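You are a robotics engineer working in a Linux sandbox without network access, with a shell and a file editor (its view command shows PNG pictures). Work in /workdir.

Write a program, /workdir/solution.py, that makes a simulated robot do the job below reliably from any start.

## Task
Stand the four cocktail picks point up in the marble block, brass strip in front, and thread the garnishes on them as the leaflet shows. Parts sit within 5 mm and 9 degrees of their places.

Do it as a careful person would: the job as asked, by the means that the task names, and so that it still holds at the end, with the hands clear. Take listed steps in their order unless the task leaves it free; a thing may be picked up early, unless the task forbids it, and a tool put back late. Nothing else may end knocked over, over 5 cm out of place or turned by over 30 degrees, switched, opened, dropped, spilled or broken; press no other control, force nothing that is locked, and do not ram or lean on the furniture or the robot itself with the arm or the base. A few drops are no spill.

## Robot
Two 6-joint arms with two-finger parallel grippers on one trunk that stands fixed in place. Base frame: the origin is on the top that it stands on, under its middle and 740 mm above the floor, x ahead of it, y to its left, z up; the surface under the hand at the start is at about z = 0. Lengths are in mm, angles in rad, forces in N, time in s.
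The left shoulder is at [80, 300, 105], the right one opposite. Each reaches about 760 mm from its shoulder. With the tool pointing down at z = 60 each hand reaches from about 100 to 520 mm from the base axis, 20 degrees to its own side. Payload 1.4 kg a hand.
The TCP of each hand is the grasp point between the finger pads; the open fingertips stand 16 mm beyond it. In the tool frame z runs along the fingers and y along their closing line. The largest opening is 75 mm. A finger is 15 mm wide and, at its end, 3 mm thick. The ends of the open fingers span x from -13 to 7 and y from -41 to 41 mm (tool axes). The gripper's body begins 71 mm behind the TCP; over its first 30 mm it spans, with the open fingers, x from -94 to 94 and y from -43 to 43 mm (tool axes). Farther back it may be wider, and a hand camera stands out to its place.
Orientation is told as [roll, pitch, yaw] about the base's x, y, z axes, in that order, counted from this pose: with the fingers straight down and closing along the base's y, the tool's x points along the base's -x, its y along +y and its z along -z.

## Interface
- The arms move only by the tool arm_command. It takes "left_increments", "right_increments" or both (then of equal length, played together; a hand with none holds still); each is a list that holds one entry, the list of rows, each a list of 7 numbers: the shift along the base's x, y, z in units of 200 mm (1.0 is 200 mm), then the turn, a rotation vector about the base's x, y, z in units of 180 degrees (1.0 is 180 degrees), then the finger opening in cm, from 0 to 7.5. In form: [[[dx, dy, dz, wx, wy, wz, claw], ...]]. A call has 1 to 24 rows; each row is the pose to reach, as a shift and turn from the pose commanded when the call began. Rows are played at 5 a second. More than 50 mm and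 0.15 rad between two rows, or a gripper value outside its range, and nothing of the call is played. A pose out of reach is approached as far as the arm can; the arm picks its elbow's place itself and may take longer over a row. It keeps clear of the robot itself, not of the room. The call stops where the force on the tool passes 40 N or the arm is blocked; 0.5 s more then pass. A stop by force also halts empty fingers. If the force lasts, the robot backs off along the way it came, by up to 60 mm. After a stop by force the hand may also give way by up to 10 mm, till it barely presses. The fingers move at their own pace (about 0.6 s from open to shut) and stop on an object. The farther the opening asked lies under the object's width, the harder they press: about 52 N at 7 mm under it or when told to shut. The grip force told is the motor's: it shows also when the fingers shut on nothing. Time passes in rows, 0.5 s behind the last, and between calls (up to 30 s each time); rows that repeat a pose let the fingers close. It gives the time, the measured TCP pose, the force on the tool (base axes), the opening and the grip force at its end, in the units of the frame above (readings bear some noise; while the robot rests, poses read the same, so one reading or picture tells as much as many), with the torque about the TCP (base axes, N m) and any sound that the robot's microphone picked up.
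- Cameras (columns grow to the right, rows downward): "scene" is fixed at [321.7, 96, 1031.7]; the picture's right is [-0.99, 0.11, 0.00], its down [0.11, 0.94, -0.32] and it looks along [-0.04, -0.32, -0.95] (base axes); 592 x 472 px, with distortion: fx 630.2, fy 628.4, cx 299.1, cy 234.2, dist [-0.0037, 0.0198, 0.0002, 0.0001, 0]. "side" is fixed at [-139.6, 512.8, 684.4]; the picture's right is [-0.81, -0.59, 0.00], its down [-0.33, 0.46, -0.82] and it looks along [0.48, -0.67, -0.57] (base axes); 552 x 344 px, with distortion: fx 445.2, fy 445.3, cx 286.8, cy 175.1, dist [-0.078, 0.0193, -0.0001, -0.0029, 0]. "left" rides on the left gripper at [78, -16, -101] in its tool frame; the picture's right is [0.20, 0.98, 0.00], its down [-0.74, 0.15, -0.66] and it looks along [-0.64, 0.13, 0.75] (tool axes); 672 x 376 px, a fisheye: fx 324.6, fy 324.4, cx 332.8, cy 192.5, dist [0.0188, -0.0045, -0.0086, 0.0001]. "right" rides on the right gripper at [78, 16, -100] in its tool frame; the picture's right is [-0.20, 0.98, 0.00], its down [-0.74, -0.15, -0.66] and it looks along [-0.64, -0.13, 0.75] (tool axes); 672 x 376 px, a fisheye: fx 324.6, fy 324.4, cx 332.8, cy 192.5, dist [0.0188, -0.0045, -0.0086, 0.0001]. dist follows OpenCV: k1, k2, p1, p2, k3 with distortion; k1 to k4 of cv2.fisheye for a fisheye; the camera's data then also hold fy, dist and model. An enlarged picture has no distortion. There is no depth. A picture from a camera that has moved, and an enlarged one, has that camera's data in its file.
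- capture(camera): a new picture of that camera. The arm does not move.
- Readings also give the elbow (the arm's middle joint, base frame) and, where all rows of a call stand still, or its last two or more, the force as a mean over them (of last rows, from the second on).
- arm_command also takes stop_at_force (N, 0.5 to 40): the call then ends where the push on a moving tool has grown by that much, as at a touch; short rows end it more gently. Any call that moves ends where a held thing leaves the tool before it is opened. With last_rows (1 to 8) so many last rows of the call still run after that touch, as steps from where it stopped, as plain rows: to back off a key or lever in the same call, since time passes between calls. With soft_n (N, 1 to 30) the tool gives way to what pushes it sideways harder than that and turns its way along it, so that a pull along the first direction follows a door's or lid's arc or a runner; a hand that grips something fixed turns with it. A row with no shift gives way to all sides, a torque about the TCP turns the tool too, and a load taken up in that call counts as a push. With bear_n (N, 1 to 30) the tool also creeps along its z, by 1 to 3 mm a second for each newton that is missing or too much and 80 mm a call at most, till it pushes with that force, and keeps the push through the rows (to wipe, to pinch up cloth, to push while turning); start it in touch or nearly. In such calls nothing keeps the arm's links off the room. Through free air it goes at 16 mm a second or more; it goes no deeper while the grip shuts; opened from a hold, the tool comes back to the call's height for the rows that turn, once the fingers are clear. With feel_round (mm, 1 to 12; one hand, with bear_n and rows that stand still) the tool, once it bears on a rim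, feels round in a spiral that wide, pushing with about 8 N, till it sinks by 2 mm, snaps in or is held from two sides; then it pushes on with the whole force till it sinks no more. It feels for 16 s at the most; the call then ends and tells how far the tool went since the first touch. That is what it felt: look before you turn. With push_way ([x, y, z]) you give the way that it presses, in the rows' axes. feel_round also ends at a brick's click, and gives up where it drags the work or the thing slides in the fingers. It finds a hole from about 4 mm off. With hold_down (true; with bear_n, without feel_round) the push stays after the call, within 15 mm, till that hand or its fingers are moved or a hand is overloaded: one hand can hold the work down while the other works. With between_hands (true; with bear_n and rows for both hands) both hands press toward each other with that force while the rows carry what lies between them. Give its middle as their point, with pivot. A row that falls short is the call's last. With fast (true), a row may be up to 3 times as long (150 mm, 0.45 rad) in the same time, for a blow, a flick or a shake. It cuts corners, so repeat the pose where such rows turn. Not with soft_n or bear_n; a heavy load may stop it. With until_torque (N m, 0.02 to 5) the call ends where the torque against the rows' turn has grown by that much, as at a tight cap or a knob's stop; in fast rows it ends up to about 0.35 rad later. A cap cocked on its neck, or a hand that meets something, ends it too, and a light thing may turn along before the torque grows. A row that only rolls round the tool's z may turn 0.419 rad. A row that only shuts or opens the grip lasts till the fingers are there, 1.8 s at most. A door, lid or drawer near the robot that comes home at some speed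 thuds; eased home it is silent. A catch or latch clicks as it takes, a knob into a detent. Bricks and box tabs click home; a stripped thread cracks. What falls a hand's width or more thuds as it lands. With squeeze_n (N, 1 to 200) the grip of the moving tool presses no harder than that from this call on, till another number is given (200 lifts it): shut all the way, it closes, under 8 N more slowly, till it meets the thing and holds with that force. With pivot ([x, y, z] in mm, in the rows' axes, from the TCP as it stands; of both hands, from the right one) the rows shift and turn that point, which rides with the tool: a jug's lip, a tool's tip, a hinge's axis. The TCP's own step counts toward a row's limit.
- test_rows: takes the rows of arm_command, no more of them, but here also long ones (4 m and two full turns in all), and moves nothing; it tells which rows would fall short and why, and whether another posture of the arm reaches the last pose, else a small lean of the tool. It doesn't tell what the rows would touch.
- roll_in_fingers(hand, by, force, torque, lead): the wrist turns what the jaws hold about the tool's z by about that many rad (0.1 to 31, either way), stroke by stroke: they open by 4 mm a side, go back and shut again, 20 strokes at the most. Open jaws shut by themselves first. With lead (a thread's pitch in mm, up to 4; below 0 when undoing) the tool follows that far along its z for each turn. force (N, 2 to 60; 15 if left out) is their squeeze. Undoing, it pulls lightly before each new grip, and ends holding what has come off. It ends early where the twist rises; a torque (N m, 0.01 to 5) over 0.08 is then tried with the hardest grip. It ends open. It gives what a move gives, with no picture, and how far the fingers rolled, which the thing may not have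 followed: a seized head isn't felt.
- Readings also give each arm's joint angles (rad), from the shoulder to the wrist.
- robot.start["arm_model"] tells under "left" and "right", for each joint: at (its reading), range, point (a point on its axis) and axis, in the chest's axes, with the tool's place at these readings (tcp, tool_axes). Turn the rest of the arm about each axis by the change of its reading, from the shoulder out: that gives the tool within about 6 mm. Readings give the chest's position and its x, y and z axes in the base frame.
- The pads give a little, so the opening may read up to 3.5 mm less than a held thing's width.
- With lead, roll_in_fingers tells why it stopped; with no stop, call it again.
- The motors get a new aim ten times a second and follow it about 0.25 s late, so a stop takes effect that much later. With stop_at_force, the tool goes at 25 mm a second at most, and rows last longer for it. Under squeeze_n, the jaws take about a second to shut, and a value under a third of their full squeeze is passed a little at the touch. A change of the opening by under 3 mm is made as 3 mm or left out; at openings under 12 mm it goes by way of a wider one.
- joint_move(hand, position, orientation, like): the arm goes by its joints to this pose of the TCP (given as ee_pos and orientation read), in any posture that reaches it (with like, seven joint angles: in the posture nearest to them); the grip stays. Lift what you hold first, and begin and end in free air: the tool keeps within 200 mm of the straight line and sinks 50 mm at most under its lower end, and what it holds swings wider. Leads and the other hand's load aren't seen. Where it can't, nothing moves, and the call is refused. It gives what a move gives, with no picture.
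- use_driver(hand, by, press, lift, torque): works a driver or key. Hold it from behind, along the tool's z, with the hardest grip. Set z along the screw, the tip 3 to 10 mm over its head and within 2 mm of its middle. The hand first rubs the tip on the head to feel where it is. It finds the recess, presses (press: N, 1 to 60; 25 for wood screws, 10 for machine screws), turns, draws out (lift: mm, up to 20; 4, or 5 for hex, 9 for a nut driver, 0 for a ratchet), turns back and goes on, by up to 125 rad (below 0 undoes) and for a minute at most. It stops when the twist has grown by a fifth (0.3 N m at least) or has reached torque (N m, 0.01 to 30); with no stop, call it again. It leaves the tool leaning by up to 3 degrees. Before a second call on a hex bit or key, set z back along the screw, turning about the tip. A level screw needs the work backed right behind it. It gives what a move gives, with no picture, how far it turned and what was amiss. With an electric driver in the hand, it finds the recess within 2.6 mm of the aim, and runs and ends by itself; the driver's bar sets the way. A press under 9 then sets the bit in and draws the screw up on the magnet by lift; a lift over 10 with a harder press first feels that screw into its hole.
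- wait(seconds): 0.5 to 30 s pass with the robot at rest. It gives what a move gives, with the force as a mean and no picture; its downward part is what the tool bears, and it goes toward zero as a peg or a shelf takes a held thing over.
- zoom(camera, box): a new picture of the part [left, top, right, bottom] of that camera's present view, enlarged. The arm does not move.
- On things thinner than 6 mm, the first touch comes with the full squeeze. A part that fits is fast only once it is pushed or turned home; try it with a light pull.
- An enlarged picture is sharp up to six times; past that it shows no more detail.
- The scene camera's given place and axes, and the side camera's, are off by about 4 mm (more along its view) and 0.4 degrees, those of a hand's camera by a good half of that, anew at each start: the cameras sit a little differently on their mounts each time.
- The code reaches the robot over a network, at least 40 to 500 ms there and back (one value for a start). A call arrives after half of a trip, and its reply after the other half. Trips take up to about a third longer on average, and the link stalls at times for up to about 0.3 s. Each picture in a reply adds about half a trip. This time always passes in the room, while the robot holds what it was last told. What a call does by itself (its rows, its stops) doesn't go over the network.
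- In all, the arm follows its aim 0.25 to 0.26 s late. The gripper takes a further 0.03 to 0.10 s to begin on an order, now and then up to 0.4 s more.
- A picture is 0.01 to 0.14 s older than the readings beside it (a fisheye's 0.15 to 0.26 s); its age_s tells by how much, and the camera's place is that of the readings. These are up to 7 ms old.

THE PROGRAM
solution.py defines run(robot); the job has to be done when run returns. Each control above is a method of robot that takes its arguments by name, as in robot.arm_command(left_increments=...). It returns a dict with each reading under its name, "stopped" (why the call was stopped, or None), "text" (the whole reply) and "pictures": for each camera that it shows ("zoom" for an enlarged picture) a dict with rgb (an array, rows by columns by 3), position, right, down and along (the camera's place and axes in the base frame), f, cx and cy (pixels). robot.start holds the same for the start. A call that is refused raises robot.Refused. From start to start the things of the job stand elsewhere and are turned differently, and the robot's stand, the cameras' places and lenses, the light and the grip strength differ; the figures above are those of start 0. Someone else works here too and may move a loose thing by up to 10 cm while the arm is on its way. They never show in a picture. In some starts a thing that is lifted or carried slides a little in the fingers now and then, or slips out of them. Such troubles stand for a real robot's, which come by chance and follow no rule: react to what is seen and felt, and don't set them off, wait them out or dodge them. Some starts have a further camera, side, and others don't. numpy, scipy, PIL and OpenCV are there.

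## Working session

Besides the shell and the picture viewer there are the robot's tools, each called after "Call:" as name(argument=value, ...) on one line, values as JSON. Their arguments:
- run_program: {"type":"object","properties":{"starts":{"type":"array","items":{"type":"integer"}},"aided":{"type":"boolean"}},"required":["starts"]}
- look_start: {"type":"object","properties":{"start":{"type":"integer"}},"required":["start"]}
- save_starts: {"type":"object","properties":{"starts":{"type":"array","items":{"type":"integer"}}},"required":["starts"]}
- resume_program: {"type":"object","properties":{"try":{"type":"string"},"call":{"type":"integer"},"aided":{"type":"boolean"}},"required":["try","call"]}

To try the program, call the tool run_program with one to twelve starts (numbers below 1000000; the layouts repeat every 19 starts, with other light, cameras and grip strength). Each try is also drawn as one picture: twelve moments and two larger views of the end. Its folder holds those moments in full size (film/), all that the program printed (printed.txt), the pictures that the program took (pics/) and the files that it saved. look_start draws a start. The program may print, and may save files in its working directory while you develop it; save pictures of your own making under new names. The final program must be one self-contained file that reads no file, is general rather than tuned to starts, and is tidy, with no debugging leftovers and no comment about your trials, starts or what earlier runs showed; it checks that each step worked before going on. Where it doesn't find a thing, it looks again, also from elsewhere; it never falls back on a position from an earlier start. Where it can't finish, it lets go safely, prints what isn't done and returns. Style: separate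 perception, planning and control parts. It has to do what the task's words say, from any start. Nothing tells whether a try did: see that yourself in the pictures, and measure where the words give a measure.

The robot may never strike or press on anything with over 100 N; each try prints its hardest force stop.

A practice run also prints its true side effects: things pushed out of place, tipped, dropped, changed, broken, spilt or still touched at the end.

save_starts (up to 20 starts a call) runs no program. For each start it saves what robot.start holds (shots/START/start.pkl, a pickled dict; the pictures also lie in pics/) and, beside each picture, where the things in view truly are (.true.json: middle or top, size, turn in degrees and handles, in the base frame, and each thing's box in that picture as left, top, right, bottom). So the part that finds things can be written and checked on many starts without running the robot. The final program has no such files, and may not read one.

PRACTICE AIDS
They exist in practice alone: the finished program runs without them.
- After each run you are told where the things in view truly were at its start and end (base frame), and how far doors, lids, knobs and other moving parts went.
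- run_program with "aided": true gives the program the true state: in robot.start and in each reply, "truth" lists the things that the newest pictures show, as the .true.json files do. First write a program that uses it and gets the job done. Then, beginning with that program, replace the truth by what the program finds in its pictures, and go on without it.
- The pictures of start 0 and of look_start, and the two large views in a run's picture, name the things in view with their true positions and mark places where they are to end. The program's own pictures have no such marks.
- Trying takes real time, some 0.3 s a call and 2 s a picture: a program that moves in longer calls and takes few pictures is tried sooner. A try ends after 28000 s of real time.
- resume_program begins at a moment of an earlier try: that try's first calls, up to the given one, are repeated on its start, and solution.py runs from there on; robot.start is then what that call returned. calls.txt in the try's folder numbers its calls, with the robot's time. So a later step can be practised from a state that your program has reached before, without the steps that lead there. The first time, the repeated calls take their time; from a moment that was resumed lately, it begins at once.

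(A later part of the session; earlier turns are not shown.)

```bash
cd /workdir && cat src/e_eye.py src/f_plan.py
```

```text
class Eye:
    """A hand's camera."""

    def __init__(self, robot, arm):
        self.robot, self.arm, self.calibration = robot, arm, arm.calibration
        self.lens = View(robot.start["pictures"][arm.side])

    def look(self, points=None):
        """A picture from where the hand stands, enlarged on the points if any are given."""
        if points is None:
            picture = self.robot.capture(camera=self.arm.side)["pictures"][self.arm.side]
        else:
            picture = self.robot.zoom(camera=self.arm.side, box=self._box(points))["pictures"]["zoom"]
        view = View(picture)
        view.motors, view.play, view.opening = self.arm.motors, self.arm.play, self.arm.opening
        self.locate(view)
        return view

    def locate(self, view):
        """Sets the view's pose by the present calibration."""
        view.tool = self.calibration.kinematics.pose(self.calibration.joints(view.motors, view.play))
        view.pose, view.screens = view.tool @ self.calibration.mount, hand_things(view.tool, view.opening)

    def orient(self, view, landmark, others, shift, angle, guesses=3):
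        """Corrects the camera's pose, for this view and the next ones, by a thing whose place is known."""
        spread = np.diag([shift] * 3 + [angle] * 3)
        spread[:3, 3:] = angle * skew(landmark.pose.inward(view.pose.p))
        seen, _ = measure(landmark._replace(doubt=spread @ spread.T), [view], others, guesses)
        self.calibration.nominal_mount = view.tool.inverse() @ landmark.pose @ seen.pose.inverse() @ view.pose
        self.locate(view)

    def _box(self, points):
        self.lens.pose = self.arm.tool @ self.calibration.mount
        pixels = self.lens.project(points).clip(0, self.lens.size)
        half = np.clip(np.ptp(pixels, axis=0).max() / 2 + 20, 56, self.lens.size.min() // 2 - 1)
        middle = np.clip((pixels.min(0) + pixels.max(0)) / 2, half, self.lens.size - half)
        return [int(round(edge)) for edge in (*(middle - half), *(middle + half))]


# ======================================================================================
# Planning
# ======================================================================================

CLEAR_HEIGHT = 145.0  # whatever the hand carries passes over the picks' points at this height
LIFT = 28.0  # a thing is lifted straight up by this much
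AMPLE_ROOM, LINK_RADIUS, BODY_RADIUS = 15.0, 50.0, 41.0
NEAREST_WRIST, LEAST_SLACK = 70.0, 0.04
SURVEY_STATIONS = [  # the arm's bearing, reach and height, the hand's heading from that bearing, and its tilt
    (0, 330, 165, 0, 15), (8, 330, 175, -45, 5), (12, 250, 240, -45, 0), (15, 240, 165, -90, -10),
    (5, 170, 190, -15, 0), (22, 210, 240, 80, -10), (15, 300, 165, 85, 10), (25, 330, 165, 40, 20),
    (25, 250, 280, -10, 0), (25, 300, 165, -90, 20), (30, 190, 165, -85, 10), (35, 160, 165, -10, 0),
    (45, 240, 200, 40, -10), (62, 260, 215, -25, 0), (60, 190, 165, -65, 0), (54, 300, 240, -80, 0),
    (40, 340, 165, -35, 20), (20, 330, 165, 0, 32)]

LOOKOUT = np.array([225.0, 205.0, 245.0])  # the left hand's post

Choice = namedtuple("Choice", "merit plan")
Surroundings = namedtuple("Surroundings", "points right_limit heading")


def upright_holds(shape):
    """Poses of a standing thing in the tilted tool's frame: a pick held by its shaft, a garnish low down."""
    heights = (COLLAR_TOP + 6, COLLAR_TOP + 28) if shape is PICK else (min(shape.height / 5, 4),)
    for (rank, height), tilt in product(enumerate(heights), range(20, 44, 3)):
        axes = tool_axes(0.0, tilt * DEG)
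        yield Choice(-rank - abs(tilt - 28) / 5, Pose([-1.5, 0, height] - axes @ FINGER_CORNER, axes).inverse())


def bearing(way):
    return np.arctan2(way[1], way[0])


def open_heading(place):
    """The right hand's heading at which the left camera sees in between its fingers."""
    return bearing(LOOKOUT - place) - 125 * DEG


def grip_width(shape):
    return 2 * SHAFT_RADIUS if shape is PICK else shape.width


def free_opening(shape):
    return max(grip_width(shape) + 14, 22)


def hand_distance(tool, opening, points, most):
    """How near the hand and its camera come to the points, if that is less than the most."""
    points = points[length(points - tool.outward([0, 0, -70])) < 160 + most]
    for part in (*hand_things(tool, opening), Thing(HAND_CAMERA, tool)):
        near = part.pose.inward(points)
        near = near[part.shape.bounds.distance(near) < most]
        most = min(solid.distance(near).min(initial=most) for solid in part.shape.solids)
    return most


class Planner:
    """Chooses tool poses that the arm reaches and that keep it clear of everything else."""

    def __init__(self, calibration):
        self.calibration, self.kinematics = calibration, calibration.kinematics
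        self.base = self.kinematics.pivots[0]

    def slack(self, postures):
        """How far the postures are from a joint's limit; none is left where the wrist is nearly over the base."""
        wrist_reach = length((self.kinematics.chain(postures)[1][..., 3, :] - self.base)[..., :2])
        return self.kinematics.slack(self.calibration.motors(postures)) * (wrist_reach > NEAREST_WRIST)

    def raised(self, pose, z):
        """The pose at another height, leaning or also moved away from the base if the wrist needs that."""
        outward = unit((pose.p - self.base) * [1, 1, 0])
        axes = turn(np.arange(0, 40, 2)[:, None] * DEG * np.cross(outward, UP)) @ pose.R
        for shift in range(0, 140, 15):
            place = np.array([*pose.p[:2], z]) + shift * outward
            good = self.slack(self.kinematics.solve(Pose(place, axes))) > LEAST_SLACK
            if good.any():
                return Pose(place, axes[good.argmax()])
        raise Setback("no pose in reach above the place")

    def survey_poses(self, lowest):
        """Poses above everything from which the hand camera sees the work area from all sides."""
        return [self.raised(Pose(self.base + reach * turn(angle * DEG * UP)[:, 0],
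                                 tool_axes((angle + heading) * DEG, tilt * DEG)), max(height, lowest))
                for angle, reach, height, heading, tilt in SURVEY_STATIONS]

    def lookout_pose(self, place):
        """The left hand's pose from which its camera sees the place between the open fingers."""
        return self.raised(Pose(LOOKOUT, tool_axes(bearing(place - LOOKOUT) - 2 * DEG, 32 * DEG)), LOOKOUT[2])

    def surroundings(self, thing, others, heading):
        """Points on all that stands round the thing, the y beyond which there may be a wall, and the best heading."""
        marks = self.calibration.landmarks[self.calibration.landmarks[:, 2] > 45]
        crowded = (length(marks[:, None] - marks) < 25).sum(1) > 4
        skins = [other.pose.outward(other.shape.skin) for other in others if length((other.pose.p - thing.pose.p)[:2]) > 10]
        rightmost = np.vstack([thing.pose.outward(thing.shape.skin), *skins])[:, 1].min()
        return Surroundings(np.vstack([marks[crowded], *skins]), min(self.base[1] - 105, rightmost - 45), heading)

    def room(self, posture, opening, surroundings):
        """The least room that the arm has, in this posture, to its surroundings and to the robot's own body."""
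        tool, pivots, _ = self.kinematics.chain(posture)
        hand = corners(*hand_things(tool, opening), Thing(HAND_CAMERA, tool))
        room = min(AMPLE_ROOM, min(hand[:, 1].min(), pivots[2:, 1].min() - LINK_RADIUS) - surroundings.right_limit)
        room = hand_distance(tool, opening, surroundings.points, room)
        tool, pivots, _ = self.kinematics.chain(self.calibration.motors(posture))
        mast, column, upper_arm = (0 * UP, 450 * UP), (self.base * [1, 1, 0], self.base), pivots[1:3]
        body = np.vstack([np.linspace(*ends, 25) for ends in (mast, column, upper_arm)])
        return hand_distance(tool, opening, body, room + BODY_RADIUS) - BODY_RADIUS

    def best_spin(self, thing, hold, rise, surroundings):
        """Of the poses in which the thing looks the same, the best to have it in this hold, and its merit.

        The hand has room and reach there and up to the rise above.
        """
        spins = np.arange(0, 360, 90 if thing.shape.yaws else 7.5)[:, None] * DEG * UP
        poses = thing.pose @ Pose(0 * spins, turn(spins))
        tools = (poses @ hold.inverse()).shifted([[0 * UP], [rise * UP]])
        postures = self.kinematics.solve(tools)
        slack = self.slack(postures).min(0)
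        ease = 10 * np.minimum(slack, 0.15) - 3 * wrap(tools.yaw - surroundings.heading) ** 2
        best = Choice(-np.inf, None)
        for index in np.argsort(-ease):
            if slack[index] > LEAST_SLACK and ease[index] > best.merit:
                room = min(self.room(posture, free_opening(thing.shape), surroundings) for posture in postures[:, index])
                merit = ease[index] + 3 * (1 - AMPLE_ROOM / max(room, 1))
                if room > 2 and merit > best.merit:
                    best = Choice(merit, Pose(poses.p[index], poses.R[index]))
        return best

    def taking(self, thing, goal, rise, others):
        """A hold that serves both here and at the goal, and the thing's pose as spun for it."""
        placed, best = Thing(thing.shape, goal), Choice(-np.inf, None)
        here = self.surroundings(thing, others, bearing(thing.pose.p - self.base))
        there = self.surroundings(placed, others, open_heading(goal.p))
        for merit, hold in upright_holds(thing.shape):
            spin = self.best_spin(thing, hold, LIFT, here)
            merit += spin.merit + self.best_spin(placed, hold, rise, there).merit
            if merit > best.merit:
                best = Choice(merit, (hold, spin.plan))
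        return best.plan

    def setting(self, held, goal, rise, others):
        """The axes in which the held thing is best set at the goal."""
        placed = Thing(held.shape, goal)
        pose = self.best_spin(placed, held.pose, rise, self.surroundings(placed, others, open_heading(goal.p))).plan
        if pose is None:
            raise Setback(f"no way to set the {held.shape.name} as it is held")
        return pose.R
```

```bash
cd /workdir && cat src/g_arm.py src/h_job.py
```

```text
# ======================================================================================
# Control
# ======================================================================================

class Arm:
    """Moves an arm. Poses are true ones; the calibration turns them into what the motors are told."""

    TRAIL = np.array([5, 10, 8.5, 6.5, 7, 5]) * 1e-3  # how far a moving joint stays behind its aim
    SHOULDER, ELBOW, PITCH, YAW = 1, 2, 3, 4
    ROW_SHIFT, ROW_TURN = 45.0, 0.135

    def __init__(self, robot, side):
        self.robot, self.side, self.kinematics = robot, side, Kinematics(robot.start, side)
        mount = self._read_pose(robot.start).inverse() @ camera_pose(robot.start["pictures"][side])
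        self.calibration = Calibration(self.kinematics, mount)
        self.motors, self.play = self.kinematics.home, np.zeros(6)
        self._read(robot.start)
        self.aim, self.claw = self.motors, min(self.opening, 75.0)

    @property
    def joints(self):
        return self.calibration.joints(self.motors, self.play)

    @property
    def tool(self):
        return self.kinematics.pose(self.joints)

    def _read_pose(self, reply):
        axes = Rotation.from_euler("xyz", reply[f"{self.side}_orientation"]).as_matrix() @ FINGERS_DOWN
        return Pose(reply[f"{self.side}_ee_pos"], axes)

    def _read(self, reply):
        angles = np.array(reply[f"{self.side}_joint angles"])[Kinematics.JOINTS]
        motors = (angles + self.kinematics.solve(self._read_pose(reply), angles)) / 2
        self.play = np.clip(self.play + (motors - self.motors) / Calibration.PLAY, -1, 1)
        self.motors, self.opening = motors, reply[f"{self.side}_opening"]

    def _play_rows(self, aims, **options):
        """Gives the motors these aims, one a row. Tells whether all were played."""
        aims = np.clip(aims, self.kinematics.low + 0.005, self.kinematics.high - 0.005)
        for first in range(0, len(aims), 24):
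            start, poses = self.kinematics.pose(self.aim), self.kinematics.pose(aims[first:first + 24])
            rows = np.c_[(poses.p - start.p) / 200, turn_between(start.R, poses.R) / np.pi,
                         np.full(len(poses.p), self.claw / 10)]
            reply = self.robot.arm_command(**{f"{self.side}_increments": [rows.tolist()]}, **options)
            self._read(reply)
            if reply["stopped"] or "out of reach" in reply["text"]:
                self.aim = self.motors
                return False
            self.aim = aims[first:first + 24][-1]
        return True

    def _follow(self, postures, **options):
        """Goes through the postures, with each moving joint's aim ahead by as much as it trails."""
        offset = self.motors - self.calibration.motors(self.joints)
        aims, lead, last = [self.aim], self.aim - self.motors, self.motors
        for motors in self.calibration.motors(postures) + offset:
            share = np.clip((np.abs(motors - self.motors) - 0.002) / 0.006, 0, 1)
            share = np.minimum(share, np.abs(motors - last) / 0.002)
            lead, last = lead + share * (np.sign(motors - last) * self.TRAIL - lead), motors
            aim = motors + lead
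            before, after = self.kinematics.pose(aims[-1]), self.kinematics.pose(aim)
            rows = max(length(after.p - before.p) / self.ROW_SHIFT, length(turn_between(before.R, after.R)) / self.ROW_TURN)
            aims.extend(np.linspace(aims[-1], aim, int(rows) + 2)[1:])
        return self._play_rows(aims[1:] + aims[-1:], **options)

    def _line(self, start, pose, step):
        """The postures on the straight way from the start posture to the pose."""
        first = self.kinematics.pose(start)
        rotation = turn_between(first.R, pose.R)
        shares = np.linspace(0, 1, int(max(length(pose.p - first.p) / step, length(rotation) / 0.1)) + 2)[1:, None]
        postures = self.kinematics.solve(Pose(first.p + shares * (pose.p - first.p), turn(shares * rotation) @ first.R), start)
        if self.kinematics.slack(self.calibration.motors(postures)).min() < -0.03:
            raise Setback("the way is out of reach")
        return postures

    def _arc(self, start, pose):
        """The postures on a way by the joints to the pose, which nowhere sinks under both ends."""
        end, first = self.kinematics.solve(pose), self.kinematics.pose(start)
        rows = max(length(pose.p - first.p) / 28, length(turn_between(first.R, pose.R)) / 0.09)
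        shares = (1 - np.cos(np.linspace(0, np.pi, int(rows) + 2)[1:, None])) / 2
        postures = start + shares * (end - start)
        for _ in range(3):
            tools, pivots, axes = self.kinematics.chain(postures)
            rise = np.cross(axes[:, 1], tools.p - pivots[:, 1])[:, 2]
            postures[:, 1] += (min(first.p[2], pose.p[2]) - tools.p[:, 2]).clip(0) / rise
        return postures

    def travel(self, above, below=None):
        """Swings over to a pose, and goes straight down from there if a second one is given."""
        postures = self._arc(self.joints, above)
        if below is not None:
            postures = np.vstack([postures, self._line(postures[-1], below, 20)])
        if not self._follow(postures):
            raise Setback("the arm was stopped on its way")

    def glide(self, pose, step=12.0, **options):
        """Goes straight to the pose. Tells whether nothing stopped it."""
        return self._follow(self._line(self.joints, pose, step), **options)

    def _levers(self, point):
        """Where a point that rides on the tool is, and how each joint moves it."""
        tool, pivots, axes = self.kinematics.chain(self.joints)
        return tool.outward(point), np.cross(axes, tool.outward(point) - pivots)

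    def settle(self, point, place, tolerance, by_dipping=False):
        """Brings a point that rides on the tool to the place, or to where a dip takes it there.

        The wrist does most of this, as its joints slip in the finest steps.
        """
        joints = [self.SHOULDER if by_dipping else self.ELBOW, self.PITCH, self.YAW]
        for _ in range(10):
            here, levers = self._levers(point)
            way = np.zeros(6)
            way[joints] = np.linalg.solve(levers[joints] @ levers[joints].T + 200 * np.eye(3), levers[joints] @ (place - here))
            way[self.SHOULDER] = 0
            if length(way @ levers) < tolerance:
                return True
            way[length(way[:, None] * levers) < tolerance / 2] = 0
            push = np.maximum((self.aim - self.motors) * np.sign(way), 0.6 * self.TRAIL) + np.abs(way).clip(0.0015, 0.04)
            self._play_rows([np.where(way != 0, self.motors + np.sign(way) * push, self._relaxed())] * 2)
        return False

    def _relaxed(self):
        """An aim under which no joint slips any further."""
        return self.motors + 0.6 * (self.aim - self.motors)

    def dip(self, point, z):
        """Lowers a point that rides on the tool by the shoulder alone, so that it keeps to its arc."""
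        here, levers = self._levers(point)
        start, end = self._relaxed(), self._relaxed()
        way = (z - here[2]) / levers[self.SHOULDER, 2]
        end[self.SHOULDER] = self.motors[self.SHOULDER] + way + np.sign(way) * self.TRAIL[self.SHOULDER]
        self._play_rows([*np.linspace(start, end, 7)[1:], end], stop_at_force=25)

    def holds(self, width):
        """Whether the fingers are shut on something about this wide."""
        return self.claw == 0 and max(0.85 * width - 2, 1.0) < self.opening < width + 2

    def fingers(self, opening, **options):
        self.claw = opening
        self._play_rows([self.aim] * 5, **options)


# ======================================================================================
# The job
# ======================================================================================

class Job:
    """Sets the parts one by one, and looks anew at everything after any setback."""

    ATTEMPTS = 5  # for each part
    PICK_SQUEEZE, FOOD_SQUEEZE = 30, 4  # N

    def __init__(self, robot):
        self.arm = Arm(robot, "right")
        self.calibration = self.arm.calibration
        self.eye, self.lookout = Eye(robot, self.arm), Eye(robot, Arm(robot, "left"))
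        self.planner, self.scene = Planner(self.calibration), Scene()
        self.held = None  # the thing in the fingers, in the tool's frame
        self.calibrated = False

    def run(self):
        failures, must_look = 0, True
        while self.scene.missing() and failures < self.ATTEMPTS:
            try:
                if must_look:
                    self.survey()
                    must_look = False
                    continue
                seat, shape = self.scene.missing()[0]
                if self.held is None:
                    self.fetch(seat, shape)
                self.put(seat, shape)
                failures = 0
            except Setback:
                failures, must_look = failures + 1, True
                if self.held is not None and not self.arm.holds(grip_width(self.held.shape)):
                    self.held = None

    # ---- getting about

    def clear_height(self):
        """The TCP's height at which the hand and its load pass over everything."""
        hang = 0.0 if self.held is None else length(self.held.pose.p)
        return CLEAR_HEIGHT + max(hang, 20.0)

    def rise(self):
        if self.arm.tool.p[2] < self.clear_height() - 8:
            self.arm.glide(self.planner.raised(self.arm.tool, self.clear_height()), 15)

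    def go_over(self, pose):
        self.rise()
        self.arm.travel(self.planner.raised(pose, max(self.clear_height(), pose.p[2])), pose)

    def survey(self):
        self.rise()
        if self.held is None:
            self.arm.claw = 14
        views = []
        for pose in self.planner.survey_poses(self.clear_height()):
            self.arm.travel(pose)
            views.append(self.eye.look())
        if not self.calibrated:
            for view in views:
                self.calibration.add(view, view.motors, view.play)
            self.calibrated = self.calibration.adjust() > 500
        for view in views:
            self.eye.locate(view)
        self.scene.take_in(Survey(views))
        self.post_lookout()

    def post_lookout(self):
        """Brings the left hand's camera to its post, and learns from the block where it truly stands."""
        lookout, block, planner = self.lookout, self.scene.block, Planner(self.lookout.calibration)
        lookout.arm.glide(planner.raised(lookout.arm.tool, LOOKOUT[2]), 25)
        lookout.arm.travel(planner.lookout_pose(block.pose.p))
        others = [*self.scene.things(without=block), *hand_things(self.arm.tool, self.arm.opening)]
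        lookout.orient(lookout.look(), block, others, 10, 0.045, 60)
        lookout.orient(lookout.look(corners(block)), block, others, 4, 0.005, 6)

    # ---- looking closely

    def remeasure(self, thing, level, height, others, lean=0.005):
        points = corners(thing)
        if thing.shape is PICK:
            points[:, 2] = points[:, 2].clip(20, 90)
        return measured(loosened(thing, level, height, 0.03, lean), self.eye.look(points), others)

    def check_seat(self, seat):
        """Measures the held thing and what it goes on or in, with both hand cameras."""
        scene, stack = self.scene, self.scene.stacks[seat]
        held = self.held._replace(pose=self.arm.tool @ self.held.pose)
        hole = scene.hole(seat)
        if stack:
            near = self.eye.look(held.pose.p + np.outer([40, -60], UP))
        else:
            near = self.eye.look(np.array([held.pose.p + 55 * UP, hole - 10 * UP]))
            scene.block = measured(loosened(scene.block, 1.2, 0.6, 0.002, 0.001), near, [held])
        side = self.lookout.look(np.array([held.pose.p + (30 if stack else 50) * UP, hole - 10 * UP]))
        self.lookout.orient(side, scene.block, [held, *near.screens, *sum(scene.stacks, [])], 0.3, 0.004)
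        held = triangulated(slid(loosened(held, 0.5, 0, 0.01, 0.005), 2.0, 0.08), near, side, [scene.block, *stack[1:]])
        self.held = held._replace(pose=self.arm.tool.inverse() @ held.pose)
        if stack:
            stack[0] = triangulated(loosened(scene.seated_pick(seat), 0.8, 0, 0, 0.04), near, side, [held, scene.block, *stack[1:]])

    # ---- taking a part

    def fetch(self, seat, shape):
        """Takes the farthest loose thing of this shape that there is a grip for."""
        scene = self.scene
        for thing in sorted(scene.loose, key=lambda thing: -length(thing.pose.p - self.planner.base)):
            if thing.shape is shape:
                plan = self.planner.taking(thing, scene.goal(seat), self.stroke(seat), scene.things(without=thing))
                if plan is not None:
                    scene.loose = [other for other in scene.loose if other is not thing]
                    return self.take(Thing(shape, plan[1]), plan[0])
        raise Setback(f"no {shape.name} is seen that can be gripped")

    def take(self, thing, hold):
        arm, shape, others = self.arm, thing.shape, self.scene.things()
        self.rise()
        arm.claw = free_opening(shape)
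        grip = thing.pose @ hold.inverse()
        self.go_over(self.planner.raised(grip, grip.p[2] + 45))
        thing = self.remeasure(thing, 2.0, 1.2, others)
        arm.glide((thing.pose @ hold.inverse()).shifted(4 * UP))
        thing = self.remeasure(thing, 0.5, 0.4, others)
        arm.settle(FINGER_CORNER, (thing.pose @ hold.inverse()).outward(FINGER_CORNER), 1.0)
        arm.fingers(0, squeeze_n=self.PICK_SQUEEZE if shape is PICK else self.FOOD_SQUEEZE)
        if not arm.holds(grip_width(shape)):
            arm.fingers(free_opening(shape))
            raise Setback(f"the fingers did not close on the {shape.name}")
        self.held = as_gripped(thing, arm.tool, arm.opening)
        arm.glide(arm.tool.shifted(LIFT * UP))

    # ---- setting a part

    def stroke(self, seat):
        """How far a part goes straight down to its place."""
        return (self.scene.mouth(seat) - self.scene.goal(seat).p)[2] + 28

    def carrying(self, axes, place):
        """The tool's pose that has the held thing in these axes with its foot at the place."""
        return Pose(place, axes) @ self.held.pose.inverse()

    def put(self, seat, shape):
        arm, scene = self.arm, self.scene
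        axes = self.planner.setting(self.held, scene.goal(seat), self.stroke(seat), scene.things())
        self.go_over(self.carrying(axes, scene.mouth(seat) + 28 * UP))
        for _ in range(3):
            self.check_seat(seat)
            arm.glide(self.carrying(axes, scene.mouth(seat) + 8 * UP))
            arm.settle(self.held.pose.p, scene.mouth(seat), 0.9, by_dipping=True)
            self.check_seat(seat)
            arm.settle(self.held.pose.p, scene.mouth(seat), 0.45 if shape is PICK else 0.7, by_dipping=True)
            arm.dip(self.held.pose.p, scene.mouth(seat)[2] - 10)
            self.check_seat(seat)
            miss = arm.tool.outward(self.held.pose.p) - scene.mouth(seat)
            if miss[2] < -5 and length(miss[:2]) < MOUTH_RADIUS:
                break
            arm.glide(self.carrying(axes, scene.mouth(seat) + 28 * UP))
        else:
            raise Setback(f"the {shape.name} did not go in")
        arm.glide(self.carrying(axes, scene.goal(seat).p + 3 * UP), 8, stop_at_force=12)
        self.check_seat(seat)
        if shape is not PICK:
            arm.settle(self.held.pose.p, scene.goal(seat).p + 3 * UP, 1.0)
        arm.fingers(free_opening(shape) - 2)
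        self.held = None
        scene.stacks[seat].append(self.remeasure(Thing(shape, scene.goal(seat)), 1.5, 1.0, scene.things(), 0.04))


def run(robot):
    job = Job(robot)
    job.run()
    job.rise()
    for seat, shape in job.scene.missing():
        print(f"Not done: the {shape.name} at seat {seat + 1}")
```

```bash
cd /workdir && cat build.py dev/log.py dv.py ed.py fits.py dips.py t37.py t38.py t10.py
```

```text
import glob, sys
src=''.join(open(f).read() for f in sorted(glob.glob('/workdir/src/*.py')))
open('/workdir/lib.py','w').write(src)
if len(sys.argv)>1:
    out=src.rstrip('\n')+'\n'
    if sys.argv[1]!='final':
        for f in sys.argv[1:]: out+='\n\n'+open(f'/workdir/dev/{f}.py').read()
    open('/workdir/solution.py','w').write(out)
import pickle, time, traceback
np.set_printoptions(precision=1, suppress=True, linewidth=200)
LOG = []; VIEWS = {}; NOTE = []; JOB = []; CALLS = [0]
def note(*a): NOTE.append(f'{CALLS[0]} ' + ' '.join(str(x) for x in a))
class Rec:
    def __init__(s, robot):
        s.r = robot; s.start = robot.start; s.Refused = robot.Refused; s.truth = None
        LOG.append(('start', {}, {k: v for k, v in robot.start.items()}))
    def __getattr__(s, n):
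        def f(**k):
            r = getattr(s.r, n)(**k); CALLS[0] += 1
            LOG.append((n, k, {a: b for a, b in r.items() if a != 'pictures'}))
            if r.get('pictures'): s.truth = r.get('truth')
            if r.get('stopped'): note('STOPPED', r['stopped'])
            extra = [l for l in r['text'].split('\n') if not l.startswith(('clock', 'left', 'right_', 'chest', 'right joints allow', 'truth'))]
            if extra and n == 'arm_command': note('TEXT', ' / '.join(extra)[:300])
            return r
        return f
def plain(t): return (t.shape.name, t.pose.p, t.pose.R, t.doubt)
def _wrap():
    global measure
    init = View.__init__
    def vinit(self, picture, pose=None):
        init(self, picture, pose); self.n = CALLS[0]
        VIEWS[self.n] = dict(picture=dict(picture, rgb=cv2.imencode('.png', picture['rgb'][:, :, ::-1])[1]), truth=JOB[0].truth)
    View.__init__ = vinit
    loc = Eye.locate
    def locate(self, view):
        loc(self, view); VIEWS[view.n].update(side=self.arm.side, motors=view.motors, play=view.play, opening=view.opening, tool=(view.tool.p, view.tool.R), pose=(view.pose.p, view.pose.R))
    Eye.locate = locate
    m = measure
    def measure(thing, views, others=(), *a, **k):
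        out, su = m(thing, views, others, *a, **k)
        LOG.append(('measure', dict(before=plain(thing), views=[v.n for v in views], others=[plain(o) for o in others], by=traceback.extract_stack()[-2].name), dict(after=plain(out), support=su)))
        if len(views) == 1 or su > 0.3:
            H = turn(JOB[1].arm.tool.yaw * UP)
            note('  fit', traceback.extract_stack()[-2].name[:7], thing.shape.name, f'{su:.2f}', out.pose.p, 'd', (out.pose.p - thing.pose.p) @ H, 'lean', (out.pose.axis @ H)[:2] / DEG)
        return out, su
    for name in ('glide', 'settle', 'travel', 'fingers', 'dip'):
        def mk(name, f):
            def g(self, *a, **k):
                c = CALLS[0]; r = f(self, *a, **k); last = [l for l in LOG if l[0] == 'arm_command'][-1][2]
                if name == 'fingers': note(' fingers', a, k, '->', self.opening, last['right_grasp_force'])
                elif name in ('settle', 'dip'):
                    if name == 'settle': self.dev_place = a[1]
                    note(' ' + name, CALLS[0] - c, r, a[1], 'err', (self.tool.outward(a[0]) - self.dev_place) @ turn(self.tool.yaw * UP), 'F', last['right_force'], 'op', self.opening)
                else:
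                    pose = [x for x in a if isinstance(x, Pose)][-1]; H = turn(pose.yaw * UP)
                    pt = JOB[1].held.pose.p if JOB[1].held else FINGER_CORNER
                    note(' ' + name, CALLS[0] - c, r, pose.outward(pt), 'err', (self.tool.outward(pt) - pose.outward(pt)) @ H, 'F', last['right_force'], 'op', self.opening)
                return r
            return g
        setattr(Arm, name, mk(name, getattr(Arm, name)))
    ji = Job.__init__
    def jinit(self, robot): JOB.append(self); ji(self, robot)
    Job.__init__ = jinit
    tk = Job.take
    def take(self, thing, hold):
        g = thing.pose @ hold.inverse(); note('== TAKE', thing.shape.name, thing.pose.p, 'tilt', round(np.arccos(-g.R[2, 2]) / DEG), 'heading', round(g.yaw / DEG)); return tk(self, thing, hold)
    Job.take = take
    st = Planner.setting
    def setting(self, held, *a):
        r = st(self, held, *a); note('== PUT', held.shape.name, 'heading', round(Pose(0, r @ held.pose.R.T).yaw / DEG)); return r
    Planner.setting = setting
    ti = Scene.take_in
    def take_in(self, survey):
        ti(self, survey); note('== SURVEY', [len(s) for s in self.stacks], [t.shape.name[:3] for t in self.loose])
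    Scene.take_in = take_in
    si = Setback.__init__
    def sinit(self, *a): si(self, *a); note('SETBACK', *a)
    Setback.__init__ = sinit
_wrap()
_run = run
def run(robot):
    JOB.append(Rec(robot)); t = time.time(); c = time.process_time()
    try: _run(JOB[0])
    except Exception: note(traceback.format_exc()); print(traceback.format_exc()[-100:])
    finally:
        pickle.dump(dict(log=LOG, views=VIEWS, errors=JOB[1].calibration.errors, landmarks=JOB[1].calibration.landmarks), open('log.pkl', 'wb'))
        open('notes.txt', 'w').write('\n'.join(NOTE) + '\n')
        print('calls', CALLS[0], 'real', round(time.time() - t), 'cpu', round(time.process_time() - c), 'setbacks', [n.replace(' SETBACK','')[:60] for n in NOTE if 'SETBACK' in n or 'STOPPED' in n][:8])
from lib import *
import pickle,time,sys,json
from mont import mont
np.set_printoptions(precision=2,suppress=True,linewidth=200)
def dec(p): return dict(p,rgb=cv2.imdecode(p['rgb'],1)[:,:,::-1].copy())
def rp(r): return Pose(r['right_ee_pos'],Rotation.from_euler('xyz',r['right_orientation']).as_matrix()@FINGERS_DOWN)
def truth(s): return json.load(open(f'/workdir/shots/{s%19}/pics/000_scene.true.json'))['things']
def draw(view,things,others=(),k=1,flip=True,col=(0,255,0),im=None):
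    if im is None: im=cv2.resize(view.rgb[:,:,::-1],None,fx=k,fy=k,interpolation=cv2.INTER_CUBIC)
    for t in things:
        P,_=shown_edges(t.shape,t.pose,view,others)
        for u in view.project(t.pose.outward(P)): cv2.circle(im,tuple(np.round(((u+.5)*k-.5)*16).astype(int)),16,col,-1,cv2.LINE_AA,4)
    return im[::-1,::-1].copy() if flip else im
SH={s.name:s for s in (*GARNISHES,PICK,BLOCK,HOLDER)}
def thing(t): return Thing(SH[t[0]],Pose(t[1],t[2]),t[3])
class Run:
    def __init__(s,name):
        s.name=name; D=pickle.load(open(f'/workdir/runs/{name}/log.pkl','rb')); s.D=D; s.log=D['log']; s.start=s.log[0][2]; s._v={}
        s.fits=[(k,r) for n,k,r in s.log if n=='measure']
        s.K=Kinematics(s.start,'right'); s.C=Calibration(s.K,rp(s.start).inverse()@camera_pose(s.start['pictures']['right'])); s.C.errors=D['errors']; s.C.landmarks=D['landmarks']
    def view(s,n):
        if n not in s._v:
            if len(s._v)>30: s._v.pop(next(iter(s._v)))
            d=s.D['views'][n]; v=View(dec(d['picture']),Pose(*d['pose']) if 'pose' in d else None); v.n=n; v.truth=d['truth']
            if 'tool' in d: v.tool=Pose(*d['tool']); v.opening=d['opening']; v.screens=hand_things(v.tool,v.opening); v.motors=d['motors']; v.play=d['play']
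            s._v[n]=v
        return s._v[n]
    def survey(s,lo=0,hi=45): return [s.view(n) for n,d in s.D['views'].items() if 'pose' in d and d['picture'].get('model')=='fisheye' and lo<=n<hi and d.get('side')!='left']
def ortho(v,o,ex,ey,nx,ny):
    g=np.asarray(o,float)+np.arange(nx)[None,:,None]*np.asarray(ex,float)+np.arange(ny)[:,None,None]*np.asarray(ey,float)
    return sample(v.rgb[:,:,::-1].copy(),v.project(g)), Survey.sharpness(v,g)
def mosaic(V,*a):
    t=0;w=1e-3
    for v in V: i,k=ortho(v,*a); t=t+i*k[...,None]**2; w=w+k[...,None]**2
    return (t/w).astype(np.uint8)
def old(run):
    L=pickle.load(open(f'/workdir/runs/{run}/log.pkl','rb')); st=L[0][2]; K=Kinematics(st,'right'); mount=rp(st).inverse()@camera_pose(st['pictures']['right'])
    S=[]; play=np.zeros(6); qp=None
    for l in L:
        r=l[2]
        if 'right_ee_pos' in r:
            q0=np.array(r['right_joint angles'])[K.JOINTS]; q=K.solve(rp(r),q0)
            if qp is not None: play=np.clip(play+(q-qp)/Calibration.PLAY,-1,1)
            qp=q
        if 'right' in r['pictures']:
            p=dec(r['pictures']['right']); v=View(p); v.motors=K.solve(camera_pose(p)@mount.inverse(),q); v.play=play; v.opening=75; S.append(v)
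    return S
def relocate(V,C):
    for v in V: v.tool=C.kinematics.pose(C.joints(v.motors,v.play)); v.pose=v.tool@C.mount; v.screens=hand_things(v.tool,v.opening)
def moves(r):
    K=r.K; aim=rp(r.start); rd=lambda rep:(np.array(rep['right_joint angles'])[K.JOINTS]+K.solve(rp(rep),np.array(rep['right_joint angles'])[K.JOINTS]))/2
    q=rd(r.start); qa=q; out=[]; n=-1
    for nm,k,rep in r.log:
        n+=nm!='measure'
        if nm!='arm_command': continue
        rows=np.array(k['right_increments'][0]); P=Pose(aim.p+rows[:,:3]*200,turn(rows[:,3:6]*np.pi)@aim.R); q1=rd(rep)
        A=K.solve(P,q1); out.append(dict(n=n,a0=qa,q0=q,A=A,a1=A[-1],q1=q1,F=rep['right_force'])); aim=Pose(P.p[-1],P.R[-1]); q,qa=q1,A[-1]
        if rep['stopped'] or 'out of reach' in rep['text']: aim=rp(rep); qa=q; out.pop()
    return out
def sub(f,a,b,n=1):
    f='/workdir/'+f; s=open(f).read(); assert s.count(a)>=1,(f,a); open(f,'w').write(s.replace(a,b) if n==0 else s.replace(a,b,n))
def between(f,a,z,b):
    f='/workdir/'+f; s=open(f).read(); i=s.index(a); j=s.index(z,i+1) if z else len(s); open(f,'w').write(s[:i]+b+s[j:])
from dv import *
# usage: fits.py cols scale run:view,view ...
ims=[]
for a in sys.argv[3:]:
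  name,ns=a.split(':'); r=Run(name)
  for n in map(int,ns.split(',')):
    n=min(r.D['views'],key=lambda k:abs(k-n)); v=r.view(n); im=None; best={}
    for k,o in r.fits:
        if k['views']==[n] and o['support']>best.get(o['after'][0],[-1])[0]+.05: best[o['after'][0]]=(o['support'],k,o)
    for su,k,o in best.values(): im=draw(v,[thing(o['after'])],[thing(x) for x in k['others']],flip=False,im=im)
    if im is None: im=draw(v,[],flip=False)
    if 'tool' in r.D['views'][n]: im=im[::-1,::-1].copy()
    cv2.putText(im,f'{name[4:]} {n} '+' '.join(f'{b[0]:.2f}' for b in best.values()),(5,25),0,0.8,(0,255,0),2); ims.append(im)
mont(ims,'v/a.png',int(sys.argv[1]),float(sys.argv[2]))
import re,sys,glob
import numpy as np
for d in sorted(sum((glob.glob(f'runs/{a}*') for a in sys.argv[1:]),[])):
    L=open(d+'/notes.txt').read().split('\n'); out=[]
    for i,l in enumerate(L):
        if '== PUT' in l: out.append('| '+l.split('PUT ')[1][:3]+l.split()[-1])
        if re.match(r'\d+  dip',l):
            e=[float(x) for x in re.search(r'err \[([^\]]*)',l)[1].split()]
            out.append('ok' if e[2]<-7 and abs(e[0])<1.5 else f'X{e}')
        if 'squeeze_n' in l and "': 30" not in l: out.append('{'+' '.join(l.split()[-2:])+'}')
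    print(d[5:],' '.join(out))
from dv import *
def trayframe(r):
    F=[(o['after'],o['support']) for k,o in r.fits if k['by']=='find' and max(k['views'])<45 and o['support']>.5]
    O=[a[1] for a,s in F if a[0]=='orange wheel']; O=sorted([O[0],[o for o in O if length(o-O[0])>100][0]],key=lambda p:p[1]); d=O[0]-O[1]
    z=np.mean([a[1][2] for a,s in F if 'wheel' in a[0]])-4
    return Pose([*((O[0]+O[1])/2)[:2],z],turn(bearing(d)*UP))@Pose([0,-55,0])
if __name__=='__main__':
    ims=[]
    for n in ('017_start101','014_start3'):
        r=Run(n); V=r.survey(); T=trayframe(r)
        ims.append(mosaic(V,T.outward([-170,115,9]),T.R[:,0]*.4,-T.R[:,1]*.4,850,575))
    r=Run('017_start101')
    for k,o in r.fits:
        if o['after'][0] in('lime wheel','orange wheel') and k['by']=='measured' and o['after'][1][2]<20 and len(ims)<4 and r.view(k['views'][0]).tool.p[2]>45: ims.append(draw(r.view(k['views'][0]),[])[:575])
    mont(ims,'v/a.png',2,1)
from dv import *
r=Run('017_start28'); P=Planner(r.C)
k,o=[(k,o) for k,o in r.fits if k['views']==[191]][0]; others=[thing(x) for x in k['others']]; B=others[0]; goal=B.pose@Pose(BLOCK_SEATS[1]+44*UP)
S=P.surroundings(Thing(GINGER,goal),others,0); g=thing(o['after']); S0=P.surroundings(g,others,0)
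for m,hold in upright_holds(GINGER):
    tl=goal@Pose([0,0,0],turn(np.pi/2*UP))@hold.inverse(); q=r.K.solve(tl.shifted([0*UP,102*UP])); q0=r.K.solve((g.pose@hold.inverse()).shifted([0*UP,28*UP]))
    print(round(tl.yaw/DEG),P.slack(q),[round(P.room(x,32,S),1) for x in q],P.slack(q0),[round(P.room(x,32,S0),1) for x in q0],q[1])
from dv import *
names={'red cherry':CHERRY,'green olive':OLIVE,'pearl onion':ONION,'orange wheel':ORANGE,'lime wheel':LIME,'candied ginger':GINGER,'pineapple cube':PINEAPPLE,'steel cocktail pick':PICK,'marble pick block':BLOCK}
def layout(s):
    st=pickle.load(open(f'shots/{s}/start.pkl','rb')); K=Kinematics(st,'right'); C=Calibration(K,rp(st).inverse()@camera_pose(st['pictures']['right'])); P=Planner(C)
    L={}
    for cam in ('scene','side','left','right'):
        try:
            for t in json.load(open(f'shots/{s}/pics/000_{cam}.true.json'))['things']: L[t['name'],tuple(t['centre'])]=t
        except FileNotFoundError: pass
    T=[Thing(names[t['name']],Pose([*t['centre'][:2],t['foot_top_z'][0]],turn(t['yaw']*DEG*UP))) for t in L.values() if t['name'] in names]
    pk=sorted([t for t in T if t.shape is PICK],key=lambda t:t.pose.p[0]); d=pk[-1].pose.p-pk[0].pose.p
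    T.append(Thing(HOLDER,Pose([*((pk[0].pose.p+pk[-1].pose.p)/2)[:2],0],turn(np.arctan2(d[1],d[0])*UP))))
    return P,T
if __name__=='__main__':
  for s in eval(sys.argv[1]):
    P,T=layout(s)
    if len(sys.argv)>2: P.calibration.errors=Run(sys.argv[2]).C.errors
    B=[t for t in T if t.shape is BLOCK][0]
    free=list(T); out=[]; t0=time.time(); top=[9+COLLAR_TOP]*4
    for seat,sh in [(i,PICK) for i in range(4)]+[(i,RECIPE[i][l-3]) for l in range(3) for i in range(4)]:
        c=sorted([t for t in free if t.shape is sh],key=lambda t:-length(t.pose.p-P.base))
        if not c: continue
        th=c[0]; free=[t for t in free if t is not th]; T=[t for t in T if t is not th]
        g=B.pose@Pose(BLOCK_SEATS[seat] if sh is PICK else [*BLOCK_SEATS[seat][:2],top[seat]])
        if sh is not PICK: top[seat]+=sh.height
        try:
            rise=(85 if sh is PICK else 150-g.p[2]); hold,pose=P.taking(th,g,rise,T); R=P.setting(Thing(sh,hold),g,rise,T)
            a,b=pose@hold.inverse(),Pose(g.p,R)@hold.inverse(); z=215 if sh is PICK else 165
            ra,rb=(P.room(P.kinematics.solve(x),free_opening(sh),P.surroundings(Thing(sh,y),T,0)) for x,y in ((a,pose),(b,g)))
            sa,sb=(length((P.raised(x,z).p-x.p)[:2]) for x in (a,b))
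            if sh is not PICK and sh not in (ORANGE,LIME): out.append(f'{35-(b.yaw-open_heading(g.p))/DEG:.0f}t{np.arccos(-a.R[2,2])/DEG:.0f}')
            if min(ra,rb)<5 or sa+sb>0: out.append(f'{sh.name[:3]} t{np.arccos(-a.R[2,2])/DEG:.0f} h{a.yaw/DEG:.0f}/{b.yaw/DEG:.0f} r{ra:.0f}/{rb:.0f}'+(f' S{sa:.0f}/{sb:.0f}' if sa+sb else ''))
        except (Setback,TypeError) as e: out.append(f'{sh.name[:3]} FAIL{th.pose.p}{e}')
        T.append(Thing(sh,g))
    print(s,len(T),round(time.time()-t0),' '.join(out),flush=True)
```

View /workdir/start0/pics/000_scene.png

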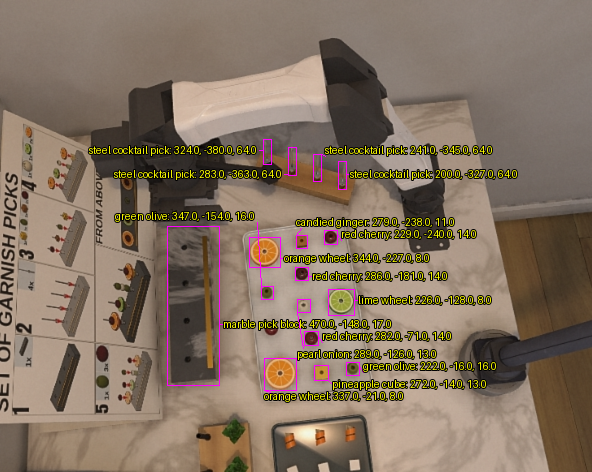

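```bash
cd /workdir && cat dev/probe.py && ls runs | tail -20 && grep -n "fingers\|PROBE" runs/019_start505/notes.txt | head -40
```

```text
def run(robot):
    job = Job(robot); job.post_lookout = lambda: None
    job.survey()
    arm = job.arm; f = arm.fingers; out = []
    S = [('1.5s1', 1.5, 1), ('1.5s3', 1.5, 3), ('2.2s1', 2.2, 1), ('2.2s3', 2.2, 3), ('shuts1', 99, 1)]
    k0 = int(robot.start['pictures']['scene']['rgb'].sum())
    for i, shape in enumerate((CHERRY, CHERRY, CHERRY, CHERRY, OLIVE, OLIVE, ONION, PINEAPPLE, LIME, ORANGE)):
        name, under, sq = S[(k0 + i) % 5]
        def fingers(opening, **k):
            w = shape.width
            for rep in range(12):
                o0 = arm.opening; f(max(w - under, 0), squeeze_n=sq); a = LOG[-1][2]
                if rep < 2: arm._play_rows([arm.aim] * 4)
                b = LOG[-1][2]
                out.append((shape.name + str(i), name, w, o0, a['right_opening'], a['right_grasp_force'], b['right_opening'], b['right_grasp_force']))
                arm.claw = w + 14; arm._play_rows([arm.aim] * 2)
            raise Setback('p')
        arm.fingers = fingers
        try: job.fetch(1, shape)
        except Setback: NOTE.pop()
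    pickle.dump(out, open('grip.pkl', 'wb'))
    job.rise()
Scene.goal = lambda self, seat: self.block.pose @ Pose(BLOCK_SEATS[seat] + 44 * UP)
014_start13
014_start18
014_start2
014_start3
014_start7
015_start25
015_start34
016_start25
016_start34
017_start101
017_start28
017_start34
018_start101
018_start34
019_start101
019_start202
019_start303
019_start404
019_start505
019_start606
47:45  fingers (np.float64(20.5),) {'squeeze_n': 1} -> 21.6 0.6
48:48  fingers (np.float64(20.5),) {'squeeze_n': 1} -> 21.0 2.2
49:51  fingers (np.float64(20.5),) {'squeeze_n': 1} -> 20.7 0.1
50:53  fingers (np.float64(20.5),) {'squeeze_n': 1} -> 20.7 0.2
51:55  fingers (np.float64(20.5),) {'squeeze_n': 1} -> 20.7 0.0
52:57  fingers (np.float64(20.5),) {'squeeze_n': 1} -> 20.7 0.0
53:59  fingers (np.float64(20.5),) {'squeeze_n': 1} -> 20.7 0.0
54:61  fingers (np.float64(20.5),) {'squeeze_n': 1} -> 20.7 0.1
55:63  fingers (np.float64(20.5),) {'squeeze_n': 1} -> 20.7 0.0
56:65  fingers (np.float64(20.5),) {'squeeze_n': 1} -> 20.7 0.1
57:67  fingers (np.float64(20.5),) {'squeeze_n': 1} -> 20.7 0.0
58:69  fingers (np.float64(20.5),) {'squeeze_n': 1} -> 20.7 0.1
70:80  fingers (0,) {'squeeze_n': 1} -> 19.8 5.3
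71:83  fingers (0,) {'squeeze_n': 1} -> 21.0 1.1
72:86  fingers (0,) {'squeeze_n': 1} -> 21.0 0.4
73:88  fingers (0,) {'squeeze_n': 1} -> 19.5 5.6
74:90  fingers (0,) {'squeeze_n': 1} -> 21.0 0.7
75:92  fingers (0,) {'squeeze_n': 1} -> 21.0 0.8
76:94  fingers (0,) {'squeeze_n': 1} -> 19.5 6.2
77:96  fingers (0,) {'squeeze_n': 1} -> 19.5 5.6
78:98  fingers (0,) {'squeeze_n': 1} -> 20.7 0.7
79:100  fingers (0,) {'squeeze_n': 1} -> 21.0 0.6
80:102  fingers (0,) {'squeeze_n': 1} -> 19.5 5.2
81:104  fingers (0,) {'squeeze_n': 1} -> 20.7 0.8
89:114  fingers (np.float64(21.2),) {'squeeze_n': 1} -> 21.6 4.6
90:117  fingers (np.float64(21.2),) {'squeeze_n': 1} -> 21.3 4.4
93:120  fingers (np.float64(21.2),) {'squeeze_n': 1} -> 21.3 4.8
96:122  fingers (np.float64(21.2),) {'squeeze_n': 1} -> 21.3 5.2
97:124  fingers (np.float64(21.2),) {'squeeze_n': 1} -> 21.3 5.5
98:126  fingers (np.float64(21.2),) {'squeeze_n': 1} -> 21.3 5.1
99:128  fingers (np.float64(21.2),) {'squeeze_n': 1} -> 21.9 3.4
100:130  fingers (np.float64(21.2),) {'squeeze_n': 1} -> 21.6 4.2
101:132  fingers (np.float64(21.2),) {'squeeze_n': 1} -> 21.3 4.9
102:134  fingers (np.float64(21.2),) {'squeeze_n': 1} -> 21.9 2.6
103:136  fingers (np.float64(21.2),) {'squeeze_n': 1} -> 21.6 4.1
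104:138  fingers (np.float64(21.2),) {'squeeze_n': 1} -> 21.9 2.4
112:146  fingers (np.float64(18.5),) {'squeeze_n': 3} -> 18.0 5.8
115:149  fingers (np.float64(18.5),) {'squeeze_n': 3} -> 18.6 2.3
116:152  fingers (np.float64(18.5),) {'squeeze_n': 3} -> 18.3 3.8
117:154  fingers (np.float64(18.5),) {'squeeze_n': 3} -> 17.7 7.0
```

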